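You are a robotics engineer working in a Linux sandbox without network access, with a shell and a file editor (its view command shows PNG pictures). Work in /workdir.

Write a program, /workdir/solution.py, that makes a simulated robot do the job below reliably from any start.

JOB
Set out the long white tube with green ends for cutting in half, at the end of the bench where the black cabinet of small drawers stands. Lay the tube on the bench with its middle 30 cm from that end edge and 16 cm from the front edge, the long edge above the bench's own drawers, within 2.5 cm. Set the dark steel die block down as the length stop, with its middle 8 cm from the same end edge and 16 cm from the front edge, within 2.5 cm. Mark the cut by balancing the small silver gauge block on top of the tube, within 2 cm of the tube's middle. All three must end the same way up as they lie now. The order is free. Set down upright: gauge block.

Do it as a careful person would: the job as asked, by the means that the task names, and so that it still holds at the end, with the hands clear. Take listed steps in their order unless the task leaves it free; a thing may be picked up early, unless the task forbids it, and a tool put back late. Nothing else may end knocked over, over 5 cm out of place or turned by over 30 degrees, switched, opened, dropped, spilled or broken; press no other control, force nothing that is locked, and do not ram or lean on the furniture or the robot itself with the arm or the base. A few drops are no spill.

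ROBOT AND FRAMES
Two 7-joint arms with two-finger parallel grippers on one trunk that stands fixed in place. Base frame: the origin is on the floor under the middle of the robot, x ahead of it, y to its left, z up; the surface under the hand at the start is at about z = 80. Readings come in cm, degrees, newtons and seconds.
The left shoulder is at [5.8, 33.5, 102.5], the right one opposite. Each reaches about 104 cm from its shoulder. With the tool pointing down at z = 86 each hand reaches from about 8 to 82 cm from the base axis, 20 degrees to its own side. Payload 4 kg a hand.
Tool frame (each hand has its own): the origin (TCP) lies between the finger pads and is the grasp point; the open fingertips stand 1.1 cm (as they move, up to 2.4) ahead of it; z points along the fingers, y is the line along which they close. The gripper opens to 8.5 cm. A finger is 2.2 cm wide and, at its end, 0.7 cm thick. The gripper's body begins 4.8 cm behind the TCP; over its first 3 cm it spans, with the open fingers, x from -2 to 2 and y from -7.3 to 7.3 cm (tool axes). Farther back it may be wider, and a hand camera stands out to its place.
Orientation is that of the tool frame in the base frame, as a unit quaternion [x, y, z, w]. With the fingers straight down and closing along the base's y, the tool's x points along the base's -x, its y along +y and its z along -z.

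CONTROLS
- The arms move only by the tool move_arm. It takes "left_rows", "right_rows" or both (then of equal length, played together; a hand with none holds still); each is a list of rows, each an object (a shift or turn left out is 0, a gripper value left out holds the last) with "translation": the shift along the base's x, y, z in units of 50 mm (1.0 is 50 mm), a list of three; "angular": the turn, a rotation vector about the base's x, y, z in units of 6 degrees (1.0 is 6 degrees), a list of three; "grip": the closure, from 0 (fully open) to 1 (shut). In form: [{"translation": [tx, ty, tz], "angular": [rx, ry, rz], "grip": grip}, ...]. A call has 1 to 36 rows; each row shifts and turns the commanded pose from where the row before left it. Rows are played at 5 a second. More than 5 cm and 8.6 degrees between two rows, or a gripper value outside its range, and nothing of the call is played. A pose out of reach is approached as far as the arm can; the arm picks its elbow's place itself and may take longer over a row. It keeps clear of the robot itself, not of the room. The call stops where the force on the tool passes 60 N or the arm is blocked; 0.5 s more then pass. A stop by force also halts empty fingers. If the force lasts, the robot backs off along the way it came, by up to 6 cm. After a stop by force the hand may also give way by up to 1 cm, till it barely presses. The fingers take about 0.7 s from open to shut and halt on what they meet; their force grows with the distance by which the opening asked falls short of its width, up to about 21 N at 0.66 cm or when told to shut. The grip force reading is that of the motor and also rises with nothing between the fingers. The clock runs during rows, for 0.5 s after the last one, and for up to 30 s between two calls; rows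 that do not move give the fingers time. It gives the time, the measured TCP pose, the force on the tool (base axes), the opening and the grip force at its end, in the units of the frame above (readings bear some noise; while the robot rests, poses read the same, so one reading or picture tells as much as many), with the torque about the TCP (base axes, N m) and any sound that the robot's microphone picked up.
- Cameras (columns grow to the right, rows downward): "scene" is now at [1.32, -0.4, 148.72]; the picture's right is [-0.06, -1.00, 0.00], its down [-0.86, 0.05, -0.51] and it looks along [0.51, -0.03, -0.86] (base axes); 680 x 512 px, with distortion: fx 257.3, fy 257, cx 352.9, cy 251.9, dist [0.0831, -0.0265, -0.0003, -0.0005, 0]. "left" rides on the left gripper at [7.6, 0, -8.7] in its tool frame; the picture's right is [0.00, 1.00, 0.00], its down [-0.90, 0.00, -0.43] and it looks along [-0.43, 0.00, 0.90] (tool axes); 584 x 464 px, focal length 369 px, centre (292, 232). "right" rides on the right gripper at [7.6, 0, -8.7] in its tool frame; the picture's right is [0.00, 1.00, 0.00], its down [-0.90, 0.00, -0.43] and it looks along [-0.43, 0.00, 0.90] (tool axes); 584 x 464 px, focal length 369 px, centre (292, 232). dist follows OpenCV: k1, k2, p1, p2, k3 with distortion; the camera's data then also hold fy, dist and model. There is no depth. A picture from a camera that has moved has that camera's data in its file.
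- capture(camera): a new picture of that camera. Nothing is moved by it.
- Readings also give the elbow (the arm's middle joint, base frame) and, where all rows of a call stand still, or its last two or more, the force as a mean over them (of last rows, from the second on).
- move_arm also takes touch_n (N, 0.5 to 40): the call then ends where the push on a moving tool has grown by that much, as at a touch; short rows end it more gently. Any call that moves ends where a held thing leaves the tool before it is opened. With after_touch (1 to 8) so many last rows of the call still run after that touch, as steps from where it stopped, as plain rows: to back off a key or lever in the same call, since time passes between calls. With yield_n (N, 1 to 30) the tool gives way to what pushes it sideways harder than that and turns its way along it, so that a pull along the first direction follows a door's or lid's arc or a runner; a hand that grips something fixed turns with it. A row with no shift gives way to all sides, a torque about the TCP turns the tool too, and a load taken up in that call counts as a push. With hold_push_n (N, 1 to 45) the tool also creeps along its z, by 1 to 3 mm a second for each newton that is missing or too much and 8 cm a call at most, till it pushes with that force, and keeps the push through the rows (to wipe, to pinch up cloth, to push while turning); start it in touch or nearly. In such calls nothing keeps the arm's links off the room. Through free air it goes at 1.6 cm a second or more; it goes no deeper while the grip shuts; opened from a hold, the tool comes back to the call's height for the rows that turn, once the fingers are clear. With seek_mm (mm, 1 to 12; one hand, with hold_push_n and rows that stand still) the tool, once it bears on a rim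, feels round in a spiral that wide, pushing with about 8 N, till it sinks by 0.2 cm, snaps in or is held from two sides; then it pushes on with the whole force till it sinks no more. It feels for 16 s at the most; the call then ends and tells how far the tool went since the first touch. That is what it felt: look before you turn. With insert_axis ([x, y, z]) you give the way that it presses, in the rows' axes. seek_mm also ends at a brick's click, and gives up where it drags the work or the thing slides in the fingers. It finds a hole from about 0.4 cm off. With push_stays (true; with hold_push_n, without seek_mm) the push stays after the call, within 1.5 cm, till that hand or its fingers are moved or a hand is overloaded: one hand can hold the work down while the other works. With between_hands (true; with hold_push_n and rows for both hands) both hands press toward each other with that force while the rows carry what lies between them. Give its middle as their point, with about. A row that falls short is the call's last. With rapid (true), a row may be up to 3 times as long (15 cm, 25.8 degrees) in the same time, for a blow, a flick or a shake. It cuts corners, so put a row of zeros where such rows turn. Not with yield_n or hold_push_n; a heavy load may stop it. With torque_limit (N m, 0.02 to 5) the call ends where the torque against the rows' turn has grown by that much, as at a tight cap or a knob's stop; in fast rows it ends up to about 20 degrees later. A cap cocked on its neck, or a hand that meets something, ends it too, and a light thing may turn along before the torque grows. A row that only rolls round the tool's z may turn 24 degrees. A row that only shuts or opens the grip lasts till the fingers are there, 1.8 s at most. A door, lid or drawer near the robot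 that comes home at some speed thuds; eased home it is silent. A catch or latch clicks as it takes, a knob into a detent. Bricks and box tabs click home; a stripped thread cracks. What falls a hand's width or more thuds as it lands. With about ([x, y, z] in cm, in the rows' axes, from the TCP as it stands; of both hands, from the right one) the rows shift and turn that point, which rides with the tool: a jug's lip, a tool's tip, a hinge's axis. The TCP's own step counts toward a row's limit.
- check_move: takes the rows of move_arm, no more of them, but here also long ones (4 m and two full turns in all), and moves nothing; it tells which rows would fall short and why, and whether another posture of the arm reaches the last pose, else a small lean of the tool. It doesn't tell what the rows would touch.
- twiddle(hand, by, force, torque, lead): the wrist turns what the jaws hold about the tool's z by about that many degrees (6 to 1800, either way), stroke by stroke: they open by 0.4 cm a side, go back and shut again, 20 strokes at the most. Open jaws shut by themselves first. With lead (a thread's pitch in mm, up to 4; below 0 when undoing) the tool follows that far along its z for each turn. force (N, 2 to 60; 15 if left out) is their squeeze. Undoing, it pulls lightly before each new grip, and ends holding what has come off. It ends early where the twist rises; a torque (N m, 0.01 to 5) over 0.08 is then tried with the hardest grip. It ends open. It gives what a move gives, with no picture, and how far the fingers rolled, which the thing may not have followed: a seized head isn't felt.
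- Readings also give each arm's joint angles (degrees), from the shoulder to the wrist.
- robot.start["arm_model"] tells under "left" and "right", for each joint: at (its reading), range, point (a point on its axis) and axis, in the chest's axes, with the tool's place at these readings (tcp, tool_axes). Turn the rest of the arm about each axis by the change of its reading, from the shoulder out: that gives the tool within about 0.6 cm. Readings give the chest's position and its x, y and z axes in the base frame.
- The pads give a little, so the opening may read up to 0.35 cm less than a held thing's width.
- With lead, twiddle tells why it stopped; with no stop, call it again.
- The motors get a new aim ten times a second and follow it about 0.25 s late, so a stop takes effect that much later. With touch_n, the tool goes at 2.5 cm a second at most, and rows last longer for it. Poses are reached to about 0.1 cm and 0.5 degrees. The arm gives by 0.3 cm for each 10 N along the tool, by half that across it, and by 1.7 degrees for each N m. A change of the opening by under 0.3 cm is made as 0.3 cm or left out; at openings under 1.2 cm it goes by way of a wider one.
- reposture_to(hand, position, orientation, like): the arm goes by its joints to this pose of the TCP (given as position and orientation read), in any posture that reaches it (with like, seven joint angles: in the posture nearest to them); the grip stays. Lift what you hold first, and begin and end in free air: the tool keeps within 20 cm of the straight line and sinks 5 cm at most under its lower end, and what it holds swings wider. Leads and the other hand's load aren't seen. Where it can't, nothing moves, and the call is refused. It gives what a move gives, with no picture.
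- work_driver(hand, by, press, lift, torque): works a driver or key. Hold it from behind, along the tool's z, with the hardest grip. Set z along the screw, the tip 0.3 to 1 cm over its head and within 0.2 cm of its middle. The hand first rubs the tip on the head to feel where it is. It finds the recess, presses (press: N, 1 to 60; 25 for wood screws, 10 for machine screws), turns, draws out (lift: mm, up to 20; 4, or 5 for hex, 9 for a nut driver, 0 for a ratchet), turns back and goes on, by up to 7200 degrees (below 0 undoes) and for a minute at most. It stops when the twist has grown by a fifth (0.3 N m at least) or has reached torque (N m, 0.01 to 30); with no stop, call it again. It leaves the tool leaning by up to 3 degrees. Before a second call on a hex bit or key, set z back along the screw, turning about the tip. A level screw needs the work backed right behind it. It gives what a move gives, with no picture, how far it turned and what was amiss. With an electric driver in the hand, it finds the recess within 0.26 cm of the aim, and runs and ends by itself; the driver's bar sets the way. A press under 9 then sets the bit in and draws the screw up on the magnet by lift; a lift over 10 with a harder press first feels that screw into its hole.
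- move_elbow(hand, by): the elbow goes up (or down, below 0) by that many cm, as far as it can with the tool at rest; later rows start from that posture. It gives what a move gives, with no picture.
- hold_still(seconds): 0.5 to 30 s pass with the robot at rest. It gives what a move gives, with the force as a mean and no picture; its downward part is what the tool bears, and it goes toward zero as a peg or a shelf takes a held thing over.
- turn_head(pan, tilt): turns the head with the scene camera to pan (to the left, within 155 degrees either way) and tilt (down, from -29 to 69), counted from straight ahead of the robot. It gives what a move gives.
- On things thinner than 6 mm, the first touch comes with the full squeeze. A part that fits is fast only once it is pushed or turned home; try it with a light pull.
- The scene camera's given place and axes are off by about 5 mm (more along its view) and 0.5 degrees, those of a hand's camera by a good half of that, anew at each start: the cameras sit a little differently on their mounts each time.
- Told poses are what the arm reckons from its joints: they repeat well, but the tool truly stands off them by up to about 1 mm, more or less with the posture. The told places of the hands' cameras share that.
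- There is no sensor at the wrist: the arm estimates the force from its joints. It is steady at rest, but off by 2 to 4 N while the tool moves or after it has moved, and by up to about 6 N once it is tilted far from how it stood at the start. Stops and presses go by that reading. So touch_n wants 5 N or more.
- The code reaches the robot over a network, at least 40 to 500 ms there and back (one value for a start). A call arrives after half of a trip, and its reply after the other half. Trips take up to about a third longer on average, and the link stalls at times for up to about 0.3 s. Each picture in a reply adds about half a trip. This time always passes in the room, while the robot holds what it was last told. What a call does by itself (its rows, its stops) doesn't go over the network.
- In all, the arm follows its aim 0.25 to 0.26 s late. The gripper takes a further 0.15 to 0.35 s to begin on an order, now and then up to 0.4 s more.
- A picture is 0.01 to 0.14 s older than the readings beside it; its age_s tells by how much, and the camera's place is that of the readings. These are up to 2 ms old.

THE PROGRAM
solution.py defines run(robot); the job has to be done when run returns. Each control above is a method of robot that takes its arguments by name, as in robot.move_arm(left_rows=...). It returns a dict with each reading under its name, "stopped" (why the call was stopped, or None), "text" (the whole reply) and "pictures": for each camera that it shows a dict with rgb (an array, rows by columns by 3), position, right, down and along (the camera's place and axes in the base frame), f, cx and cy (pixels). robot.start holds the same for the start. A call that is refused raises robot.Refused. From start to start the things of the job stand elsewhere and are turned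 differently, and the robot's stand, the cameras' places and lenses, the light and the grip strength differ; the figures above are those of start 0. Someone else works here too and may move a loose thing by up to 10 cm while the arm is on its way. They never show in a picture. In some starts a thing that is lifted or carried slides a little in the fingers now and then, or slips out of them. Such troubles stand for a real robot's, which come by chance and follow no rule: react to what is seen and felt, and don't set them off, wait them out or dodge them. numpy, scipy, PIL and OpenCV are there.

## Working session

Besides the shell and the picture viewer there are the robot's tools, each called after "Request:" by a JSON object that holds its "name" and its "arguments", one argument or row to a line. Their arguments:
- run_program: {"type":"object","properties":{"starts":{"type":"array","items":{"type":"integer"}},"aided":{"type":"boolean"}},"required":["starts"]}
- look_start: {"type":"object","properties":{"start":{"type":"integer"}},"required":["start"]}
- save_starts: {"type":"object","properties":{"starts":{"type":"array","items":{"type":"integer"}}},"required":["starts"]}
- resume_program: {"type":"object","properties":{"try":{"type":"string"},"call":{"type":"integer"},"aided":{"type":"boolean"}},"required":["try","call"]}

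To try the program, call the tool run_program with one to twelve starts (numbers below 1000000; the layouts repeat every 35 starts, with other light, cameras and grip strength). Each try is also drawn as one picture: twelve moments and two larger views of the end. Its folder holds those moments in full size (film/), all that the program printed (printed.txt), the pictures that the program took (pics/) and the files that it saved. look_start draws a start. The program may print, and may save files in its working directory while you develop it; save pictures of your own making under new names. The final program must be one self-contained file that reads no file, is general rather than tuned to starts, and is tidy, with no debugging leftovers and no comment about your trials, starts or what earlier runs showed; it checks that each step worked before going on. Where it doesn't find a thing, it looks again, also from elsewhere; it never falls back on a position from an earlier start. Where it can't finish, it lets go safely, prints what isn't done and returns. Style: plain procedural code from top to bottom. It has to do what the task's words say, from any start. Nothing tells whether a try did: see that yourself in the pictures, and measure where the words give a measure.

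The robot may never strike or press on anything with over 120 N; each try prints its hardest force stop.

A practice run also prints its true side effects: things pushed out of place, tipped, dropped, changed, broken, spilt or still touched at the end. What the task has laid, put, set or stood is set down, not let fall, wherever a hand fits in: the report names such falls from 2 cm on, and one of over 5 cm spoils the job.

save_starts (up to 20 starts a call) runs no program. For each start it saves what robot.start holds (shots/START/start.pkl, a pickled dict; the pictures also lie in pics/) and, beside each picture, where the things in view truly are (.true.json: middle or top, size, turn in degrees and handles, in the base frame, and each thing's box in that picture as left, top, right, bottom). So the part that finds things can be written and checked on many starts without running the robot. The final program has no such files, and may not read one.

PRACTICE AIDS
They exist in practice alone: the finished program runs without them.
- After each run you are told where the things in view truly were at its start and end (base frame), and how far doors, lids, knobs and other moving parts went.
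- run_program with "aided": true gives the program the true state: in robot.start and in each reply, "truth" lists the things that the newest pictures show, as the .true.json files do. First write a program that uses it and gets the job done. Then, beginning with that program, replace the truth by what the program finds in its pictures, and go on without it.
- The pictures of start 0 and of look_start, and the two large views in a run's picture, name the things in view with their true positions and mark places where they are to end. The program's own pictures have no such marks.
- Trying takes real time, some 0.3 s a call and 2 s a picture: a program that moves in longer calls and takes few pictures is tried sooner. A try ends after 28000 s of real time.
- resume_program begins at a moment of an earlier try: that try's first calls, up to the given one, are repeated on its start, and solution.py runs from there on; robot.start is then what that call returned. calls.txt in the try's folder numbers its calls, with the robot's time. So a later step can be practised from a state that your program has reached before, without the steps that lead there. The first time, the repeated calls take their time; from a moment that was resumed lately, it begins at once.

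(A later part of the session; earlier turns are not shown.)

Request:
{"name": "run_program", "arguments": {
  "starts": [17,19,32,5],
  "aided": true
}}

```text
start 17: the program ran to its end; ended at 135 s after 74 calls; force stops 0; side effects: none; picture: runs/017_start17/film.png
truly, at the start (base frame, cm): shipping tube middle [65.7, -7.0, 80.7], turned 90.0 degrees; tool bench top [65.5, 80.0, 80.0], turned 90.0 degrees; crimp die middle [55.8, -22.3, 81.9], turned 89.0 degrees; gauge block middle [57.6, 22.7, 81.0], turned -130.0 degrees; rag middle [65.1, 39.6, 80.2], its own corners [[75.8, 36.8, 80.1], [75.7, 36.9, 80.3], [56.2, 33.7, 80.3], [56.1, 33.5, 80.1]], 59% lying open
truly, at the end (base frame, cm): shipping tube middle [64.6, -15.8, 80.7], turned 90.0 degrees; crimp die middle [46.0, -22.0, 81.9], turned 90.0 degrees; gauge block middle [57.6, 22.7, 81.0], turned -130.0 degrees; tweezers middle [46.4, 50.0, 80.5], turned -90.0 degrees; demagnetiser run button middle [67.2, 50.8, 86.8], slid to -0.0 (shut 0.0, open 0.4); rag middle [65.1, 39.6, 80.2], its own corners [[75.8, 36.8, 80.1], [75.7, 36.9, 80.3], [56.2, 33.7, 80.3], [56.1, 33.5, 80.1]], 59% lying open; press punch middle [49.0, 69.7, 80.9], turned -90.0 degrees
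truly, parts that move: demagnetiser run button slides from 0 (shut) to 4 (open) mm: -0 at the start, -0 to -0 on the way, -0 at the end; tool bench upper drawer slides from 0 (shut) to 336 (open) mm: 0 at the start, 0 to 0 on the way, 0 at the end; top right small parts cabinet drawer slides from 0 (shut) to 125 (open) mm: 0 at the start, 0 to 0 on the way, 0 at the end; second right small parts cabinet drawer slides from 0 (shut) to 125 (open) mm: 0 at the start, 0 to 0 on the way, 0 at the end; top third small parts cabinet drawer slides from 0 (shut) to 125 (open) mm: 0 at the start, 0 to 0 on the way, 0 at the end; second third small parts cabinet drawer slides from 0 (shut) to 125 (open) mm: 0 at the start, 0 to 0 on the way, 0 at the end; third right small parts cabinet drawer slides from 0 (shut) to 125 (open) mm: 0 at the start, 0 to 0 on the way, 0 at the end; third third small parts cabinet drawer slides from 0 (shut) to 125 (open) mm: 0 at the start, 0 to 0 on the way, 0 at the end
Stopped: the tube was not found
Not seen in place: tube, block

start 19: the program ran to its end; ended at 300 s after 148 calls; force stops 0; side effects: none; picture: runs/017_start19/film.png
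truly, at the start (base frame, cm): shipping tube middle [53.7, -9.4, 80.7], turned 90.0 degrees; crimp die middle [45.7, -28.2, 81.9], turned -136.0 degrees; gauge block middle [47.6, 12.9, 81.0], turned 55.0 degrees; top second small parts cabinet drawer middle [81.5, -0.1, 104.8], slid to 0.0 (shut 0.0, open 12.5); top left small parts cabinet drawer middle [81.5, 9.6, 104.8], slid to 0.0 (shut 0.0, open 12.5); second second small parts cabinet drawer middle [81.5, -0.1, 97.5], slid to 0.0 (shut 0.0, open 12.5); second left small parts cabinet drawer middle [81.5, 9.6, 97.5], slid to 0.0 (shut 0.0, open 12.5); top third small parts cabinet drawer middle [81.5, -9.8, 104.8], slid to 0.0 (shut 0.0, open 12.5); third second small parts cabinet drawer middle [81.5, -0.1, 90.2], slid to 0.0 (shut 0.0, open 12.5); second third small parts cabinet drawer middle [81.5, -9.8, 97.5], slid to 0.0 (shut 0.0, open 12.5); third left small parts cabinet drawer middle [81.5, 9.6, 90.2], slid to 0.0 (shut 0.0, open 12.5); oil can middle [75.0, 25.1, 89.3], turned -90.0 degrees; third third small parts cabinet drawer middle [81.5, -9.8, 90.2], slid to 0.0 (shut 0.0, open 12.5); bottom second small parts cabinet drawer middle [81.5, -0.1, 82.9], slid to 0.0 (shut 0.0, open 12.5); bottom left small parts cabinet drawer middle [81.5, 9.6, 82.9], slid to 0.0 (shut 0.0, open 12.5); top right small parts cabinet drawer middle [81.5, -19.5, 104.8], slid to 0.0 (shut 0.0, open 12.5)
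truly, at the end (base frame, cm): shipping tube middle [35.8, -5.2, 80.7], turned 89.0 degrees; tool bench top [55.5, 75.0, 80.0], turned 90.0 degrees; crimp die middle [35.8, -27.5, 81.9], turned 180.0 degrees; gauge block middle [35.9, -5.2, 82.4], turned 90.0 degrees; tweezers middle [32.8, 45.0, 80.5], turned -90.0 degrees; demagnetiser run button middle [57.2, 45.8, 86.8], slid to -0.0 (shut 0.0, open 0.4); rag middle [55.1, 34.5, 80.2], its own corners [[65.8, 31.8, 80.1], [65.7, 31.9, 80.3], [46.2, 28.7, 80.3], [46.1, 28.5, 80.1]], 59% lying open; press punch middle [39.0, 64.7, 80.9], turned -90.0 degrees; demagnetiser power switch middle [56.7, 66.8, 86.2], turned to 0.0 degrees (shut 0.0, open 90.0)
truly, parts that move: top second small parts cabinet drawer slides from 0 (shut) to 125 (open) mm: 0 at the start, 0 to 0 on the way, 0 at the end; top left small parts cabinet drawer slides from 0 (shut) to 125 (open) mm: 0 at the start, 0 to 0 on the way, 0 at the end; second second small parts cabinet drawer slides from 0 (shut) to 125 (open) mm: 0 at the start, 0 to 0 on the way, 0 at the end; second left small parts cabinet drawer slides from 0 (shut) to 125 (open) mm: 0 at the start, 0 to 0 on the way, 0 at the end; top third small parts cabinet drawer slides from 0 (shut) to 125 (open) mm: 0 at the start, 0 to 0 on the way, 0 at the end; third second small parts cabinet drawer slides from 0 (shut) to 125 (open) mm: 0 at the start, 0 to 0 on the way, 0 at the end; second third small parts cabinet drawer slides from 0 (shut) to 125 (open) mm: 0 at the start, 0 to 0 on the way, 0 at the end; third left small parts cabinet drawer slides from 0 (shut) to 125 (open) mm: 0 at the start, 0 to 0 on the way, 0 at the end
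All three things are in place.

start 32: the program ran to its end; ended at 437 s after 222 calls; force stops 0; side effects: none; picture: runs/017_start32/film.png
truly, at the start (base frame, cm): shipping tube middle [62.8, 0.3, 80.7], turned 90.0 degrees; tool bench top [55.5, 85.0, 80.0], turned 90.0 degrees; crimp die middle [46.7, -18.1, 81.9], turned -28.0 degrees; gauge block middle [50.5, 25.2, 81.0], turned -115.0 degrees; top right small parts cabinet drawer middle [81.5, -9.5, 104.8], slid to 0.0 (shut 0.0, open 12.5); second right small parts cabinet drawer middle [81.5, -9.5, 97.5], slid to 0.0 (shut 0.0, open 12.5); third right small parts cabinet drawer middle [81.5, -9.5, 90.2], slid to 0.0 (shut 0.0, open 12.5); top left small parts cabinet drawer middle [81.5, 19.6, 104.8], slid to 0.0 (shut 0.0, open 12.5); top second small parts cabinet drawer middle [81.5, 9.9, 104.8], slid to 0.0 (shut 0.0, open 12.5); second left small parts cabinet drawer middle [81.5, 19.6, 97.5], slid to 0.0 (shut 0.0, open 12.5); top third small parts cabinet drawer middle [81.5, 0.2, 104.8], slid to 0.0 (shut 0.0, open 12.5); bottom right small parts cabinet drawer middle [81.5, -9.5, 82.9], slid to 0.0 (shut 0.0, open 12.5); second second small parts cabinet drawer middle [81.5, 9.9, 97.5], slid to 0.0 (shut 0.0, open 12.5); second third small parts cabinet drawer middle [81.5, 0.2, 97.5], slid to 0.0 (shut 0.0, open 12.5); rag middle [55.1, 44.5, 80.2], its own corners [[65.8, 41.8, 80.1], [65.7, 41.9, 80.3], [46.2, 38.7, 80.3], [46.1, 38.5, 80.1]], 59% lying open; third third small parts cabinet drawer middle [81.5, 0.2, 90.2], slid to 0.0 (shut 0.0, open 12.5)
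truly, at the end (base frame, cm): shipping tube middle [36.0, 5.3, 80.7], turned 90.0 degrees; tool bench top [55.5, 85.0, 80.0], turned 90.0 degrees; crimp die middle [36.0, -17.1, 81.9], turned 0.0 degrees; gauge block middle [36.1, 5.5, 82.4], turned 90.0 degrees; tweezers middle [33.1, 55.0, 80.5], turned -90.0 degrees; demagnetiser run button middle [57.2, 55.8, 86.8], slid to -0.0 (shut 0.0, open 0.4); rag middle [55.1, 44.5, 80.2], its own corners [[65.8, 41.8, 80.1], [65.7, 41.9, 80.3], [46.2, 38.7, 80.3], [46.1, 38.5, 80.1]], 59% lying open; press punch middle [39.0, 74.7, 80.9], turned -90.0 degrees
truly, parts that move: top right small parts cabinet drawer slides from 0 (shut) to 125 (open) mm: 0 at the start, 0 to 0 on the way, 0 at the end; second right small parts cabinet drawer slides from 0 (shut) to 125 (open) mm: 0 at the start, 0 to 0 on the way, 0 at the end; third right small parts cabinet drawer slides from 0 (shut) to 125 (open) mm: 0 at the start, 0 to 0 on the way, 0 at the end; top left small parts cabinet drawer slides from 0 (shut) to 125 (open) mm: 0 at the start, 0 to 0 on the way, 0 at the end; top second small parts cabinet drawer slides from 0 (shut) to 125 (open) mm: 0 at the start, 0 to 0 on the way, 0 at the end; second left small parts cabinet drawer slides from 0 (shut) to 125 (open) mm: 0 at the start, 0 to 0 on the way, 0 at the end; top third small parts cabinet drawer slides from 0 (shut) to 125 (open) mm: 0 at the start, 0 to 0 on the way, 0 at the end; bottom right small parts cabinet drawer slides from 0 (shut) to 125 (open) mm: 0 at the start, 0 to 0 on the way, 0 at the end
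All three things are in place.

start 5: the program ran to its end; ended at 272 s after 130 calls; force stops 0; side effects: none; picture: runs/017_start5/film.png
truly, at the start (base frame, cm): shipping tube middle [59.4, -8.0, 80.7], turned 90.0 degrees; tool bench top [60.5, 75.0, 80.0], turned 90.0 degrees; crimp die middle [54.0, -27.0, 81.9], turned 90.0 degrees; gauge block middle [55.7, 20.8, 81.0], turned 27.0 degrees; top right small parts cabinet drawer middle [86.5, -19.5, 104.8], slid to 0.0 (shut 0.0, open 12.5); second right small parts cabinet drawer middle [86.5, -19.5, 97.5], slid to 0.0 (shut 0.0, open 12.5); rag middle [60.1, 34.5, 80.2], its own corners [[70.8, 31.8, 80.1], [70.7, 31.9, 80.3], [51.2, 28.7, 80.3], [51.1, 28.5, 80.1]], 59% lying open; top left small parts cabinet drawer middle [86.5, 9.6, 104.8], slid to 0.0 (shut 0.0, open 12.5); third right small parts cabinet drawer middle [86.5, -19.5, 90.2], slid to 0.0 (shut 0.0, open 12.5); top second small parts cabinet drawer middle [86.5, -0.1, 104.8], slid to 0.0 (shut 0.0, open 12.5); tool bench upper drawer middle [44.4, -8.0, 64.1], slid to 0.0 (shut 0.0, open 33.6); second left small parts cabinet drawer middle [86.5, 9.6, 97.5], slid to 0.0 (shut 0.0, open 12.5); second second small parts cabinet drawer middle [86.5, -0.1, 97.5], slid to 0.0 (shut 0.0, open 12.5); top third small parts cabinet drawer middle [86.5, -9.8, 104.8], slid to 0.0 (shut 0.0, open 12.5); second third small parts cabinet drawer middle [86.5, -9.8, 97.5], slid to 0.0 (shut 0.0, open 12.5); oil can middle [80.0, 25.1, 89.3], turned -90.0 degrees
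truly, at the end (base frame, cm): shipping tube middle [40.9, -4.7, 80.7], turned 90.0 degrees; tool bench top [60.5, 75.0, 80.0], turned 90.0 degrees; crimp die middle [41.1, -26.4, 81.9], turned 91.0 degrees; gauge block middle [40.9, -4.8, 82.4], turned 90.0 degrees; tweezers middle [39.6, 45.0, 80.5], turned -90.0 degrees; demagnetiser run button middle [62.2, 45.8, 86.8], slid to -0.0 (shut 0.0, open 0.4); press punch middle [44.0, 64.7, 80.9], turned -90.0 degrees; rag middle [60.1, 34.5, 80.2], its own corners [[70.8, 31.8, 80.1], [70.7, 31.9, 80.3], [51.2, 28.7, 80.3], [51.1, 28.5, 80.1]], 59% lying open; demagnetiser power switch middle [61.7, 66.8, 86.2], turned to 0.0 degrees (shut 0.0, open 90.0)
truly, parts that move: top right small parts cabinet drawer slides from 0 (shut) to 125 (open) mm: 0 at the start, 0 to 0 on the way, 0 at the end; second right small parts cabinet drawer slides from 0 (shut) to 125 (open) mm: 0 at the start, 0 to 0 on the way, 0 at the end; top left small parts cabinet drawer slides from 0 (shut) to 125 (open) mm: 0 at the start, 0 to 0 on the way, 0 at the end; third right small parts cabinet drawer slides from 0 (shut) to 125 (open) mm: 0 at the start, 0 to 0 on the way, 0 at the end; top second small parts cabinet drawer slides from 0 (shut) to 125 (open) mm: 0 at the start, 0 to 0 on the way, 0 at the end; tool bench upper drawer slides from 0 (shut) to 336 (open) mm: 0 at the start, 0 to 0 on the way, 0 at the end; second left small parts cabinet drawer slides from 0 (shut) to 125 (open) mm: 0 at the start, 0 to 0 on the way, 0 at the end; second second small parts cabinet drawer slides from 0 (shut) to 125 (open) mm: 0 at the start, 0 to 0 on the way, 0 at the end
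All three things are in place.
```

```bash
cd /workdir; ls; ls runs | tail -30; cat runs/017_start17/log.txt | head -80; cat runs/017_start17/printed.txt | head -40
```

```text
all.pkl
caps.py
core.py
core_v1.py
core_v2.py
devtail.py
ev_all.py
ev_corner.py
ev_die.py
ev_feat.py
ev_feat2.py
ev_label.py
ev_line.py
ev_on.py
ev_plug.py
ev_plugs.py
ev_rep.py
ev_show.py
ev_try.py
feat.pkl
feat2.pkl
mk.sh
mont.py
pics
runs
shots
show.py
solution.py
start0
stress.py
stress2.py
summ.py
t1.py
t2.py
t3.py
tab.py
view
vis.py
vlib.py
widths.py
010_start7
010_start9
011_start11
011_start15
011_start17
011_start19
011_start20
011_start21
012_start25
012_start26
012_start28
012_start29
012_start31
012_start32
013_start21
013_start28
014_start1001
014_start2113
014_start3237
014_start4352
014_start5465
014_start6580
015_start2113
015_start4352
015_start5465
016_start2113
017_start17
017_start19
017_start32
017_start5
   TRUE shipping tube [65.7, -7.0, 80.7] 90.0 tilt 0 [80.0, 81.4]
   TRUE crimp die [55.8, -22.3, 81.9] 89.0 tilt 0 [80.0, 83.8]
   TRUE gauge block [57.6, 22.7, 81.0] -130.0 tilt 0 [80.0, 82.0]
#1 t=2.7 left n=9  [35.93, 42.04, 107.95] w 8.53 gf 0.0 F [0.6, 2.3, 0.3]  
#2 t=4.8 right n=6  [35.91, -42.01, 108.02] w 8.53 gf 0.2 F [1.0, -0.6, -0.3]  
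  >#4 spot_corner (array([ 28.93482816, -30.54520548]), np.float64(0.0))
  >#4 spot_cabinet 54.7
#5 t=9.7 right n=8  [42.01, -18.51, 103.03] w 8.53 gf 0.0 F [0.1, -1.9, 0.3]  
  >#6 spot_corner (array([ 30.13547388, -29.91727105]), np.float64(0.0))
#7 t=12.1 right n=4  [55.19, -15.98, 102.96] w 8.53 gf 0.0 F [-1.5, -2.2, 0.0]  
  >#8 spot_box die [ 55.94 -22.36] 89.0 err [ 0.14 -0.06] 0.0 score 0.93
#9 t=15.0 right n=4  [60.09, -2.81, 103.0] w 8.53 gf 0.1 F [-0.7, -3.3, 0.1]  
  >#10 spot_tube [65.88 -7.13] -90.0 err [ 0.18 -0.13] -0.0
#11 t=19.5 right n=14  [35.97, -42.09, 108.06] w 8.53 gf 0.1 F [0.0, -0.9, -0.1]  
#12 t=22.4 left n=9  [55.18, 20.09, 102.99] w 8.53 gf 0.1 F [-1.8, 1.9, 2.9]  
  >#13 spot_box block [57.11 23.14] 47.0 err [-0.49  0.44] -3.0 score 0.76
#14 t=26.4 left n=9  [35.95, 42.01, 107.99] w 8.53 gf 0.2 F [-1.7, 0.6, 1.7]  
#15 t=29.1 right n=8  [54.0, -22.3, 102.97] w 8.53 gf 0.0 F [-0.2, -2.3, 0.2]  
  >#16 spot_box die [ 55.94 -22.47] 89.0 err [ 0.14 -0.17] 0.0 score 0.95
#17 t=33.8 right n=13  [55.92, -22.42, 88.58] w 8.53 gf 0.2 F [-1.2, -1.4, 0.2]  
  >#18 spot_box die [ 55.62 -22.27] 89.0 err [-0.18  0.03] 0.0 score 0.92
#19 t=38.3 right n=12 {'touch_n': 6.0} [55.66, -22.32, 82.63] w 6.45 gf 0.1 F [0.0, -1.9, 2.7]  
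#20 t=40.5 right n=1  [55.67, -22.35, 82.72] w 4.0 gf 33.0 F [-0.3, -2.2, 1.7]  
   TRUE crimp die [55.6, -22.3, 81.9] 89.0 tilt 0 [80.0, 83.8]
  >#20 pick True
#21 t=44.5 right n=15  [46.05, -21.95, 84.37] w 4.0 gf 32.8 F [1.2, -2.2, -4.3]  
   TRUE crimp die [46.0, -21.9, 83.5] 90.0 tilt 1 [81.6, 85.5]
  >#21 carry True
#22 t=47.7 right n=12 {'touch_n': 6.0} [46.05, -21.99, 82.73] w 4.0 gf 33.0 F [0.1, -2.2, -1.8] stopped in row 11 (right hand): TOUCH as mu 
   TRUE crimp die [46.0, -22.0, 81.9] 90.0 tilt 0 [80.0, 83.8]
  >#22 lower True
#23 t=49.4 right n=1  [46.06, -21.99, 82.74] w 6.45 gf 0.0 F [0.6, -1.7, 0.7]  
#24 t=51.1 right n=4  [46.03, -21.99, 88.53] w 6.45 gf 0.1 F [-1.1, -1.3, -0.5]  
#25 t=54.7 right n=13  [44.12, -21.89, 102.9] w 8.53 gf 0.1 F [0.6, -1.2, -0.5]  
  >#26 spot_box die [ 46.15 -22.12] 89.0 err [ 0.15 -0.12] -1.0 score 0.94
#27 t=58.0 right n=6  [53.96, -7.08, 102.95] w 8.53 gf 0.1 F [-0.3, -2.2, 0.5]  
  >#28 spot_tube [65.8  -7.14] -90.1 err [ 0.1  -0.14] -0.1
#29 t=60.7 right n=5  [65.71, -7.15, 92.59] w 8.53 gf 0.1 F [-1.1, -1.9, 0.1]  
  >#30 spot_tube [65.82 -7.15] -90.2 err [ 0.12 -0.15] -0.2
#31 t=64.9 right n=13  [65.85, -7.12, 88.62] w 8.53 gf 0.1 F [-1.2, -1.5, 0.6]  
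#33 t=69.0 right n=12 {'touch_n': 6.0} [65.85, -7.14, 82.57] w 4.63 gf 0.1 F [-0.4, -0.8, 1.8]  
#34 t=71.0 right n=1  [65.89, -7.13, 82.63] w 2.21 gf 32.8 F [-0.3, -0.8, 1.9]  
   TRUE shipping tube [65.8, -7.0, 80.7] 90.0 tilt 0 [80.0, 81.4]
  >#34 pick True
#35 t=73.6 right n=20  [62.29, -4.97, 84.44] w 0.0 gf 25.6 F [0.3, -2.9, -0.5] stopped in row 9 (right hand): the held thing left the tool; the comma 
   TRUE shipping tube [64.6, -6.2, 80.7] 90.0 tilt 0 [80.0, 81.4]
#36 t=75.2 right n=3  [62.28, -4.96, 88.48] w 0.0 gf 26.6 F [-0.2, -1.2, -0.4]  
  >#36 carry False
#37 t=78.9 right n=14  [50.25, -4.96, 103.07] w 8.53 gf 0.0 F [0.8, -1.8, -0.7]  
  >#38 spot_tube [64.57 -6.39] -90.4 err [-0.03 -0.19] -0.4
#39 t=81.7 right n=6  [64.56, -6.33, 92.49] w 8.53 gf 0.1 F [-0.3, -1.3, -0.3]  
  >#40 spot_tube [64.71 -6.39] -90.4 err [ 0.11 -0.19] -0.4
#41 t=85.9 right n=13  [64.72, -6.38, 88.45] w 8.53 gf 0.1 F [0.5, -0.3, 0.9]  
   TRUE shipping tube [64.6, -12.3, 80.7] 90.0 tilt 0 [80.0, 81.4]
   TRUE shipping tube [64.6, -15.8, 80.7] 90.0 tilt 0 [80.0, 81.4]
  >#42 pick False
#43 t=90.3 right n=14  [52.7, -6.4, 103.04] w 8.53 gf 0.1 F [0.5, -1.5, -0.2]  
  >#44 spot_tube None
#45 t=92.6 right n=3  [60.15, -2.9, 102.99] w 8.53 gf 0.1 F [-1.3, -1.4, 0.3]  
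  >#46 spot_tube None
#47 t=95.2 right n=5  [45.13, 2.07, 103.0] w 8.53 gf 0.2 F [0.2, -1.0, 0.4]  
  >#48 spot_tube [ 68.93 -15.67] 108.7 err [4.33 0.13] 18.7
#49 t=98.6 right n=9  [68.96, -15.61, 92.44] w 8.53 gf 0.1 F [-0.8, -0.8, 0.5]  
  >#50 spot_tube None
#51 t=100.7 right n=2  [68.86, -15.71, 97.57] w 8.53 gf 0.0 F [-0.2, -1.7, -1.8]  
  >#52 spot_tube None
  >#52 pick False
#53 t=103.3 right n=4  [56.9, -15.71, 102.92] w 8.53 gf 0.0 F [0.1, -1.1, 0.7]  
  >#54 spot_tube None
#55 t=105.3 right n=2  [60.19, -19.89, 103.03] w 8.53 gf 0.2 F [-1.6, -0.9, 0.4]  
  >#56 spot_tube None
#57 t=107.5 right n=3  [55.15, -15.91, 103.04] w 8.53 gf 0.0 F [0.8, -1.5, -0.3]  
  >#58 spot_tube None
#59 t=109.9 right n=4  [60.14, -2.86, 102.93] w 8.53 gf 0.0 F [-0.2, -2.4, -0.1]  
  >#60 spot_tube None
#61 t=112.6 right n=5  [45.12, 2.0, 102.99] w 8.53 gf 0.0 F [0.2, -2.7, 1.6]  
  >#62 spot_tube None
#63 t=115.4 right n=6  [42.1, -15.82, 103.03] w 8.53 gf 0.1 F [-0.1, 0.0, 0.2]  
  >#64 spot_tube None
#65 t=118.7 right n=8  [36.03, -42.04, 107.99] w 8.53 gf 0.0 F [-0.9, 0.0, -0.5]  
Stopped: the tube was not found
Not seen in place: tube, block
```

```bash
cd /workdir; cat -n core.py | sed -n 1,480p
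```

```text
     1	"""Sets out a tube for cutting: the tube, a die as the length stop, a gauge block as the cut mark.
     2	
     3	Lengths are in cm and angles in degrees. A pose is (xy, yaw) in the base frame, yaw being the
     4	direction of a thing's long side. Bench places are (from the front edge, from the end edge).
     5	"""
     6	import cv2
     7	import numpy as np
     8	from scipy.spatial.transform import Rotation
     9	
    10	BENCH_Z = 80.0
    11	SIZE = {"tube": (27.2, 2.2, 1.4), "die": (6.0, 4.0, 1.6), "block": (3.5, 1.8, 2.0)}  # die: its base
    12	HEIGHT = {"tube": 1.4, "die": 3.8, "block": 2.0}
    13	TUBE_TOP = BENCH_Z + HEIGHT["tube"]
    14	PLUG_SPAN = 26.9  # between the tube's green ends, as they appear from above
    15	GOAL = {"tube": (16.0, 30.0), "die": (16.0, 8.0)}
    16	GOAL_TOLERANCE = 1.4
    17	MARK_TOLERANCE = (1.2, 0.6)  # of the block, along and across the tube
    18	SEARCH_PLACES = [(27, 14), (42, 27), (27, 50), (27, 32), (14, 14), (14, 36), (42, 10), (42, 48), (24, 62)]
    19	SPARE_PLACES = [(28, 50), (28, 32), (28, 14), (6, 52)]
    20	FAIR_SCORE = {"tube": 0.5, "die": 0.74, "block": 0.56}  # a match that may be acted on
    21	SURE_SCORE = {"tube": 0.5, "die": 0.79, "block": 0.61}  # a match that ends the search
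    22	WEAK_SCORE = 0.42  # a match that will do where the thing is expected
    23	LABEL_SCORE = 0.62  # a match for the print on the block's side
    24	ATTEMPTS = 8
    25	
    26	SIDE = {"left": 1, "right": -1}
    27	SHOULDER = {"left": np.array([5.8, 33.5]), "right": np.array([5.8, -33.5])}
    28	POSTURE = [-45, 10, -45, 99, 8, 80, 155]  # joints of a parked arm: elbow out, the wrist free to turn inward
    29	REACH = 67.0  # from the shoulder, with the tool pointing down
    30	FULL_OPEN = 8.5
    31	GRASP_HEIGHT = 2.7  # of the TCP over a thing's foot: the fingertips stay 0.3 above it
    32	HOVER_Z = BENCH_Z + 8.5
    33	VIEW_Z = BENCH_Z + 23.0
    34	CABINET_ROOM = 11.0  # what the upright hand needs in front of the cabinet
    35	CARRY_GAP = 1.7  # a thing that slides down in the fingers still clears what is under it
    36	TOUCH_N = 6.0
    37	ROLL_LEANS = (-60, 30)  # a quarter turn of the hand that keeps its wrist and its camera off the bench
    38	ROLL_OFFSET = (0.25, 0.0, -2.35)  # of the TCP from the block's middle, in tool axes: the fingertips clear the bench
    39	
    40	
    41	class Unfinished(Exception):
    42	    """The job cannot be carried on."""
    43	
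    44	
    45	# ---------------------------------------------------------------- geometry
    46	
    47	def heading(yaw):
    48	    return np.array([np.cos(np.radians(yaw)), np.sin(np.radians(yaw))])
    49	
    50	
    51	def frame(yaw):
    52	    return np.array([heading(yaw), heading(yaw + 90)])
    53	
    54	
    55	def wrap(angle, period):
    56	    return (angle + period / 2) % period - period / 2
    57	
    58	
    59	def lifted(xy, z):
    60	    xy = np.asarray(xy, float)
    61	    return np.concatenate([xy, np.full(xy.shape[:-1] + (1,), z)], -1)
    62	
    63	
    64	def grid(centre, half_x, half_y, step):
    65	    xs = np.linspace(-half_x, half_x, int(round(2 * half_x / step)) + 1)
    66	    ys = np.linspace(-half_y, half_y, int(round(2 * half_y / step)) + 1)
    67	    return np.stack(np.meshgrid(xs, ys, indexing="ij"), -1) + centre
    68	
    69	
    70	def distance_to(points, size, pose):
    71	    """Distance of each point from a rectangle."""
    72	    local = np.abs((points - pose[0]) @ frame(pose[1]).T) - np.array(size[:2]) / 2
    73	    return np.linalg.norm(np.maximum(local, 0), axis=-1)
    74	
    75	
    76	def gap(size, pose, other_size, other_pose):
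    77	    """Room between two rectangles."""
    78	    points = grid((0, 0), size[0] / 2, size[1] / 2, 0.4) @ frame(pose[1]) + pose[0]
    79	    return distance_to(points, other_size, other_pose).min()
    80	
    81	
    82	def from_bench(job, place):
    83	    return job["corner"] + np.asarray(place, float) @ frame(job["turn"])
    84	
    85	
    86	def to_bench(job, xy):
    87	    return (xy - job["corner"]) @ frame(job["turn"]).T
    88	
    89	
    90	# ---------------------------------------------------------------- pictures
    91	
    92	def project(pic, points):
    93	    d = points - pic["position"]
    94	    depth = np.maximum(d @ pic["along"], 1e-3)
    95	    x, y = d @ pic["right"] / depth, d @ pic["down"] / depth
    96	    if "dist" in pic:
    97	        k1, k2, p1, p2, k3 = pic["dist"]
    98	        r = np.minimum(x * x + y * y, 3.0)
    99	        gain = 1 + r * (k1 + r * (k2 + r * k3))
   100	        x, y = (x * gain + 2 * p1 * x * y + p2 * (r + 2 * x * x),
   101	                y * gain + 2 * p2 * x * y + p1 * (r + 2 * y * y))
   102	    return np.stack([pic["cx"] + pic["f"] * x, pic["cy"] + pic.get("fy", pic["f"]) * y], -1)
   103	
   104	
   105	def sample(pic, layer, points):
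   106	    """A layer of the picture at a two-dimensional array of points in space; 0 outside it."""
   107	    uv = np.clip(project(pic, points), -50, 5000).astype(np.float32)
   108	    return cv2.remap(pic[layer], uv[..., 0], uv[..., 1], cv2.INTER_LINEAR)
   109	
   110	
   111	def prepare(pic, fingers=()):
   112	    """Adds layers: colour, brightness, what the fingers leave free, and the slope of sharp edges."""
   113	    pic = dict(pic)
   114	    pic["colour"] = cv2.GaussianBlur(np.asarray(pic["rgb"], np.float32), (0, 0), 0.7)
   115	    pic["grey"] = np.asarray(pic["rgb"], np.float32).mean(2)
   116	    pic["free"] = np.zeros(pic["grey"].shape, np.float32)
   117	    pic["free"][3:-3, 3:-3] = 1
   118	    for corners in fingers:
   119	        cv2.fillConvexPoly(pic["free"], cv2.convexHull(project(pic, corners).astype(np.int32)), 0)
   120	    level = np.log(pic["grey"] + 25)
   121	    sharp = cv2.GaussianBlur(level, (0, 0), 0.9) - cv2.GaussianBlur(level, (0, 0), 2.5)
   122	    slope = np.dstack([cv2.Sobel(sharp, cv2.CV_32F, 1, 0), cv2.Sobel(sharp, cv2.CV_32F, 0, 1)]) / 8
   123	    pic["slope"] = slope * pic["free"][..., None]
   124	    return pic
   125	
   126	
   127	def look(job, camera):
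   128	    pic = job["robot"].capture(camera=camera)["pictures"][camera]
   129	    if camera == "scene":
   130	        return prepare(pic)
   131	    axes = tool_rotation(job, camera).as_matrix()
   132	    half = job["state"][camera + "_width"] / 2
   133	    boxes = [((half - 0.3, half + 1.4), (-3.0, 2.7 - 0.066 * half ** 2)), ((half - 0.3, 7.6), (-5.0, -1.5))]
   134	    fingers = [np.array([[x, side * y, z] for x in (-1.5, 1.5) for y in ys for z in zs]) @ axes.T + tcp(job, camera)
   135	               for side in (-1, 1) for ys, zs in boxes]
   136	    return prepare(pic, fingers)
   137	
   138	
   139	def spot_corner(pic, centre, half, step):
   140	    """Where the white top's front and right edges meet, and the bench's turn."""
   141	    cells = grid(centre, half, half, step)
   142	    points = lifted(cells, BENCH_Z)
   143	    colour, free = sample(pic, "colour", points), sample(pic, "free", points) > 0.99
   144	    darkest, brightest = colour.min(-1), colour.max(-1)
   145	    white = np.percentile(darkest, 95)
   146	    top = free & (darkest > 0.7 * brightest) & (darkest > 0.4 * white)
   147	    floor = free & ((darkest < 0.6 * brightest - 3) | (brightest < 0.25 * white))
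   148	    front = cells[4:-4][floor[:-8] & top[8:]]
   149	    end = cells[:, 4:-4][floor[:, :-8] & top[:, 8:]]
   150	    if min(len(front), len(end)) == 0:
   151	        return None
   152	    best = None
   153	    for turn in np.arange(-25, 25.1, 0.25):
   154	        counts, offsets = [], []
   155	        for points, normal in ((front, heading(turn)), (end, heading(turn + 90))):
   156	            along = np.sort(points @ normal)
   157	            inside = np.searchsorted(along, along + 7 * step) - np.arange(len(along))
   158	            first = inside.argmax()
   159	            counts.append(inside[first])
   160	            offsets.append(along[first:first + inside[first]].mean())
   161	        if best is None or sum(counts) > sum(best[0]):
   162	            best = counts, offsets, turn
   163	    counts, offsets, turn = best
   164	    if min(counts) < 400:
   165	        return None
   166	    return np.array(offsets) @ frame(turn), turn
   167	
   168	
   169	def spot_cabinet(job, pic, across, half):
   170	    """How far from the front edge the cabinet's black foot lies, around this distance from the end edge."""
   171	    places = grid((50, across), 20, half, 0.1)
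   172	    points = lifted(from_bench(job, places), BENCH_Z)
   173	    grey, free = sample(pic, "grey", points), sample(pic, "free", points) > 0.99
   174	    if not free.any():
   175	        return None
   176	    dark = (free & (grey < 0.3 * np.percentile(grey[free], 90))).sum(1)
   177	    rows = np.flatnonzero((dark > 0.7 * free.sum(1)) & (dark > 100))
   178	    return places[rows[0], 0, 0] if len(rows) else None
   179	
   180	
   181	def on_work_area(job, xy, room):
   182	    """Whether a point is over this end of the bench, with that much room in front of the cabinet."""
   183	    place = to_bench(job, xy)
   184	    return 1.2 < place[0] < job["cabinet"] - room and 1.2 < place[1] < 80
   185	
   186	
   187	def spot_plugs(job, pic):
   188	    """The middles of small green things on the bench."""
   189	    step = 0.1
   190	    cells = grid(from_bench(job, (30, 38)), 32, 42, step)
   191	    points = lifted(cells, BENCH_Z + HEIGHT["tube"] / 2)
   192	    red, green, blue = np.moveaxis(sample(pic, "colour", points), -1, 0)
   193	    hidden = sample(pic, "free", points) < 0.99
   194	    mask = (green > 1.25 * red + 8) & (green > 1.1 * blue) & (green > 45)
   195	    count, labels, stats, _ = cv2.connectedComponentsWithStats(mask.astype(np.uint8))
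   196	    plugs = []
   197	    for label in range(1, count):
   198	        if 0.35 < stats[label, cv2.CC_STAT_AREA] * step ** 2 < 10 and stats[label, 2:4].max() * step < 5:
   199	            blob = labels == label
   200	            if hidden[blob].mean() < 0.1 and on_work_area(job, cells[blob].mean(0), 0.5):
   201	                plugs.append(cells[blob].mean(0))
   202	    return plugs
   203	
   204	
   205	def spot_tube(job, pic):
   206	    plugs = spot_plugs(job, pic)
   207	    pairs = [(abs(np.linalg.norm(a - b) - PLUG_SPAN), a, b) for i, a in enumerate(plugs) for b in plugs[:i]]
   208	    misfit, a, b = min(pairs, key=lambda pair: pair[0], default=(np.inf, None, None))
   209	    if misfit > 2.5:
   210	        return None
   211	    return (a + b) / 2, np.degrees(np.arctan2(*(b - a)[::-1]))
   212	
   213	
   214	def saturate(strength):
   215	    return strength / (strength + 0.008)
   216	
   217	
   218	def rectangles(pic, size, floor, centre, radius):
   219	    """Poses at which the top face of a box may lie, the likeliest first."""
   220	    step = 0.1
   221	    length, width, height = size
   222	    cells = grid(centre, radius + length, radius + length, step)
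   223	    points = lifted(cells, floor + height)
   224	    slope, pixels = sample(pic, "slope", points), project(pic, points)
   225	    ways = [project(pic, points + shift) - pixels for shift in ([step, 0, 0], [0, step, 0])]
   226	    slope = np.dstack([(slope * way).sum(-1) / (np.linalg.norm(way, axis=-1) + 1e-9) for way in ways])
   227	    best, best_yaw = np.zeros(slope.shape[:2]), np.zeros(slope.shape[:2])
   228	    for yaw in range(0, 180, 5):
   229	        score = 0.0
   230	        for turn, extent, offset in ((yaw, length, width / 2), (yaw + 90, width, length / 2)):
   231	            along, normal = frame(turn)
   232	            reach = int(0.42 * extent / step)
   233	            kernel = np.zeros((2 * reach + 1, 2 * reach + 1), np.float32)
   234	            for t in range(-reach, reach + 1):
   235	                kernel[tuple(np.round(reach + t * along).astype(int))] += 1 / (2 * reach + 1)
   236	            line = saturate(np.abs(cv2.filter2D((slope @ normal).astype(np.float32), -1, kernel)))
   237	            line = cv2.dilate(line, np.ones((2, 2), np.uint8))
   238	            shift = np.round(normal * offset / step).astype(int)
   239	            score = score + (np.roll(line, shift, (0, 1)) + np.roll(line, -shift, (0, 1))) / 4
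   240	        best_yaw[score > best] = yaw
   241	        best = np.maximum(best, score)
   242	    peak = (best == cv2.dilate(best, np.ones((7, 7), np.uint8))) & (best > 0.3)
   243	    peak &= np.abs(cells - centre).max(-1) <= radius
   244	    order = np.argsort(-best[peak])
   245	    return list(zip(cells[peak][order], best_yaw[peak][order]))
   246	
   247	
   248	def edge_score(pic, size, floor, centres, yaw):
   249	    """How well the visible edges of a box at each of these centres lie on sharp, straight edges, from 0 to 1."""
   250	    length, width, height = size
   251	    a, b = heading(yaw) * length / 2, heading(yaw + 90) * width / 2
   252	    corners = [a + b, b - a, -a - b, a - b]
   253	    middle = centres.mean(0)
   254	    scores, weights = [], []
   255	    for p, q in zip(corners, corners[1:] + corners[:1]):
   256	        eye = pic["position"] - lifted(middle + (p + q) / 2, floor)
   257	        edges = [(floor + height, 1.0)]
   258	        if eye[:2] @ (p + q) / np.linalg.norm(p + q) * height / eye[2] > 0.25:
   259	            edges.append((floor, 0.4))
   260	        line = p + np.linspace(0.08, 0.92, int(np.linalg.norm(q - p) / 0.15))[:, None] * (q - p)
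   261	        for z, weight in edges:
   262	            ends = project(pic, lifted(middle + np.array([p, q]), z))
   263	            way = (ends[1] - ends[0]) / np.linalg.norm(ends[1] - ends[0])
   264	            slope = sample(pic, "slope", lifted(centres[:, None] + line, z))
   265	            halves = np.array_split(slope @ (way[::-1] * [1, -1]), 2, 1)
   266	            across = np.mean([np.abs(half.mean(1)) for half in halves], 0)
   267	            scores.append(saturate(np.maximum(across - np.abs(slope @ way).mean(1), 0)))
   268	            weights.append(weight)
   269	    return np.average(scores, 0, weights)
   270	
   271	
   272	def unevenness(pic, size, floor, pose):
   273	    """The contrast of the strongest stripe on the top face of a box."""
   274	    length, width, height = size
   275	    face = grid((0, 0), length / 2 - 0.3, width / 2 - 0.3, 0.05) @ frame(pose[1]) + pose[0]
   276	    level = np.log(sample(pic, "grey", lifted(face, floor + height)) + 25)
   277	    stripes = []
   278	    for profile, degree in ((level.mean(1), 3), (level.mean(0), 1)):
   279	        t = np.linspace(-1, 1, len(profile))
   280	        stripes.append(np.abs(profile - np.polyval(np.polyfit(t, profile, degree), t)).max())
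   281	    return max(stripes)
   282	
   283	
   284	def label_pattern(step):
   285	    """The print on one side of the block, laid out like a grid: along the line, then upward."""
   286	    pattern = np.zeros((round(2.6 / step), round(0.72 / step)), np.float32)
   287	    for word, left, width, height in (("20", 0.12, 0.84, 0.52), ("mm", 1.2, 1.28, 0.4)):
   288	        ink = cv2.putText(np.zeros((80, 160), np.uint8), word, (8, 64), cv2.FONT_HERSHEY_SIMPLEX, 2, 255, 8)
   289	        x, y, w, h = cv2.boundingRect(ink)
   290	        ink = cv2.resize(ink[y:y + h, x:x + w], (round(width / step), round(height / step)))[::-1].T
   291	        i, j = round(left / step), round(0.1 / step)
   292	        pattern[i:i + ink.shape[0], j:j + ink.shape[1]] = ink
   293	    return cv2.GaussianBlur(pattern, (0, 0), 0.05 / step)
   294	
   295	
   296	def read_label(pic, floor, pose):
   297	    """Which way the top of the print points, if the block lies with its label up; else None."""
   298	    step = 0.04
   299	    pattern, matches = label_pattern(step), []
   300	    for yaw in (pose[1], pose[1] + 180):
   301	        face = grid((0, 0), 1.52, 0.6, step) @ frame(yaw) + pose[0]
   302	        grey = sample(pic, "grey", lifted(face, floor + SIZE["block"][1]))
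   303	        strokes = cv2.morphologyEx(cv2.GaussianBlur(grey, (0, 0), 0.75), cv2.MORPH_BLACKHAT, np.ones((5, 5), np.uint8))
   304	        ink = cv2.GaussianBlur(np.sqrt(strokes), (0, 0), 1.0)
   305	        matches.append((cv2.matchTemplate(ink, pattern, cv2.TM_CCOEFF_NORMED).max(), yaw + 90))
   306	    match, top = max(matches)
   307	    return top if match > LABEL_SCORE else None
   308	
   309	
   310	def fit_box(pic, size, floor, pose):
   311	    xy, yaw = pose
   312	    for reach, step, turns in ((0.3, 0.075, (-6, -3, 0, 3, 6)), (0.06, 0.03, (-2, -1, 0, 1, 2))):
   313	        centres = grid(xy, reach, reach, step).reshape(-1, 2)
   314	        scores = np.array([edge_score(pic, size, floor, centres, yaw + turn) for turn in turns])
   315	        i, j = np.unravel_index(scores.argmax(), scores.shape)
   316	        xy, yaw = centres[j], yaw + turns[i]
   317	    return scores.max(), (xy, yaw)
   318	
   319	
   320	def looks_right(pic, kind, floor, pose):
   321	    """Both steel things are grey, and the die is darker than what lies around it."""
   322	    length, width, height = SIZE[kind]
   323	    face = grid((0, 0), length / 2 - 0.2, width / 2 - 0.2, 0.2) @ frame(pose[1])
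   324	    points = lifted(face + pose[0], floor + height)
   325	    colour = sample(pic, "colour", points).reshape(-1, 3)
   326	    if sample(pic, "free", points).mean() < 0.85 or np.mean(np.ptp(colour, axis=1) > 0.3 * colour.max(1) + 12) > 0.15:
   327	        return False
   328	    around = sample(pic, "grey", lifted(2.5 * face + pose[0], floor))
   329	    return kind != "die" or np.median(colour) < 0.8 * np.percentile(around, 75)
   330	
   331	
   332	def may_lie_at(job, kind, pose, floor):
   333	    xy, yaw = pose
   334	    if floor == TUBE_TOP:
   335	        tube = job["seen"]["tube"]
   336	        return distance_to(xy, SIZE["tube"], tube) == 0 and abs(wrap(yaw - tube[1], 180)) < 45
   337	    taken = [distance_to(xy, SIZE[name], other) < 0.5 for name, other in others(job, kind).items()]
   338	    return on_work_area(job, xy, CABINET_ROOM) and (kind == "die" or not any(taken))
   339	
   340	
   341	def spot_box(job, pic, kind, centre, radius, floor=BENCH_Z):
   342	    """The best match for the die or the block around this place: its score and its pose."""
   343	    fits = []
   344	    for pose in rectangles(pic, SIZE[kind], floor, centre, radius):
   345	        if may_lie_at(job, kind, pose, floor) and looks_right(pic, kind, floor, pose):
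   346	            score, pose = fit_box(pic, SIZE[kind], floor, pose)
   347	            if kind == "block" and read_label(pic, floor, pose) is None:
   348	                score -= 2.5 * max(0, unevenness(pic, SIZE[kind], floor, pose) - 0.04)
   349	            fits.append((score, pose))
   350	            if len(fits) == 15:
   351	                break
   352	    return max(fits, key=lambda fit: fit[0], default=(0, None))
   353	
   354	
   355	def spot(job, pic, kind, centre):
   356	    if kind != "tube":
   357	        return spot_box(job, pic, kind, centre, 16)
   358	    pose = spot_tube(job, pic)
   359	    return float(pose is not None), pose
   360	
   361	
   362	# ---------------------------------------------------------------- arms
   363	
   364	def tcp(job, hand):
   365	    return np.array(job["state"][hand + "_position"], float)
   366	
   367	
   368	def tool_rotation(job, hand):
   369	    return Rotation.from_quat(job["state"][hand + "_orientation"])
   370	
   371	
   372	def pointing(yaw, lean):
   373	    """The tool pointing down and leaning forward. At yaw 0 it closes along y, its camera toward the robot."""
   374	    return Rotation.from_euler("yz", [180 - lean, yaw], degrees=True)
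   375	
   376	
   377	def attitude(job, hand):
   378	    """The tool's yaw and lean."""
   379	    _, y, z = tool_rotation(job, hand).as_matrix().T
   380	    middle = 90 * SIDE[hand]
   381	    yaw = middle + wrap(np.degrees(np.arctan2(-y[0], y[1])) - middle, 360)
   382	    return yaw, np.degrees(np.arctan2(z[:2] @ heading(yaw), -z[2]))
   383	
   384	
   385	def wrist_yaw(hand, yaw):
   386	    """Of the two tool yaws that close along the same line, the one within the wrist's range."""
   387	    middle = 75 * SIDE[hand]
   388	    return middle + wrap(yaw - middle, 180)
   389	
   390	
   391	def follow(job, hand, path, opening=None, **options):
   392	    """Plays a path of (x, y, z, yaw, lean), one entry a row. Tells whether it ran to its end."""
   393	    position, rotation = tcp(job, hand), tool_rotation(job, hand)
   394	    rows = []
   395	    for x, y, z, yaw, lean in path:
   396	        target = pointing(yaw, lean)
   397	        row = {"translation": ((np.array([x, y, z]) - position) / 5).tolist(),
   398	               "angular": ((target * rotation.inv()).as_rotvec(degrees=True) / 6).tolist()}
   399	        if opening is not None:
   400	            row["grip"] = 1 - opening / FULL_OPEN
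   401	        rows.append(row)
   402	        position, rotation = np.array([x, y, z]), target
   403	    for first in range(0, len(rows), 36):
   404	        job["state"] = job["robot"].move_arm(**{hand + "_rows": rows[first:first + 36]}, **options)
   405	        if job["state"]["stopped"]:
   406	            return False
   407	    return np.linalg.norm(tcp(job, hand) - position) < 0.7
   408	
   409	
   410	def move(job, hand, position, yaw, lean=0.0, opening=None, pace=3.5, **options):
   411	    """A straight move, at most pace cm a row."""
   412	    start, end = np.array([*tcp(job, hand), *attitude(job, hand)]), np.array([*position, yaw, lean])
   413	    count = int(max(np.linalg.norm((end - start)[:3]) / pace, np.linalg.norm((end - start)[3:]) / 7)) + 1
   414	    return follow(job, hand, np.linspace(start, end, count + 1)[1:], opening, **options)
   415	
   416	
   417	def shift_height(job, hand, z, **options):
   418	    yaw, lean = attitude(job, hand)
   419	    return move(job, hand, lifted(tcp(job, hand)[:2], z), yaw, lean, **options)
   420	
   421	
   422	def set_opening(job, hand, opening):
   423	    job["state"] = job["robot"].move_arm(**{hand + "_rows": [{"grip": 1 - opening / FULL_OPEN}]})
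   424	    return job["state"][hand + "_width"]
   425	
   426	
   427	def rise(job, hand):
   428	    if tcp(job, hand)[2] < HOVER_Z - 1 and not shift_height(job, hand, HOVER_Z, pace=1.5):
   429	        raise Unfinished(f"the {hand} hand cannot rise")
   430	
   431	
   432	def park(job, hand, reposture=False):
   433	    """Takes a hand out of the way, and its arm into the usual posture if it is in another."""
   434	    place, yaw = np.array([36, 42 * SIDE[hand], BENCH_Z + 28]), 30 * SIDE[hand]
   435	    if np.linalg.norm(tcp(job, hand) - place) > 2:
   436	        rise(job, hand)
   437	        reposture |= not move(job, hand, place, yaw, opening=FULL_OPEN)
   438	        if job["state"]["stopped"]:
   439	            raise Unfinished(f"the {hand} hand cannot get out of the way")
   440	    if reposture or job["state"][hand + "_joint angles"][6] < 0:
   441	        job["state"] = job["robot"].reposture_to(
   442	            hand=hand, position=place.tolist(), orientation=pointing(yaw, 0).as_quat().tolist(), like=POSTURE)
   443	
   444	
   445	def travel(job, hand, position, yaw, lean=0.0):
   446	    """Takes an empty hand somewhere above the things, with the other hand out of its way."""
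   447	    park(job, "left" if hand == "right" else "right")
   448	    rise(job, hand)
   449	    arrived = move(job, hand, position, yaw, lean, FULL_OPEN)
   450	    if arrived or job["state"]["stopped"]:
   451	        return arrived
   452	    park(job, hand, reposture=True)
   453	    return move(job, hand, position, yaw, lean, FULL_OPEN)
   454	
   455	
   456	def hand_for(xy):
   457	    return "left" if xy[1] > 3 else "right"
   458	
   459	
   460	def view(job, xy, hand=None):
   461	    """A hand camera's picture of this place from well above, leaning where the place is far or near the cabinet."""
   462	    hand = hand or hand_for(xy)
   463	    far = to_bench(job, xy)[0] > job["cabinet"] - 16 or np.linalg.norm(xy - SHOULDER[hand]) > REACH - 6
   464	    lean, back = (15, 12) if far else (0, 2)
   465	    travel(job, hand, lifted(xy - back * heading(job["turn"]), VIEW_Z), job["turn"], lean)
   466	    return look(job, hand)
   467	
   468	
   469	# ---------------------------------------------------------------- finding things
   470	
   471	def measure_bench(job):
   472	    """Finds the bench's corner and the cabinet with the head, then measures the corner from close by."""
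   473	    park(job, "left")
   474	    park(job, "right")
   475	    for pan, tilt in ((0, 58), (-20, 52), (15, 65)):
   476	        job["state"] = job["robot"].turn_head(pan=pan, tilt=tilt)
   477	        pic = look(job, "scene")
   478	        found = spot_corner(pic, (60, 0), 55, 0.25)
   479	        if found:
   480	            job["corner"], job["turn"] = found
```

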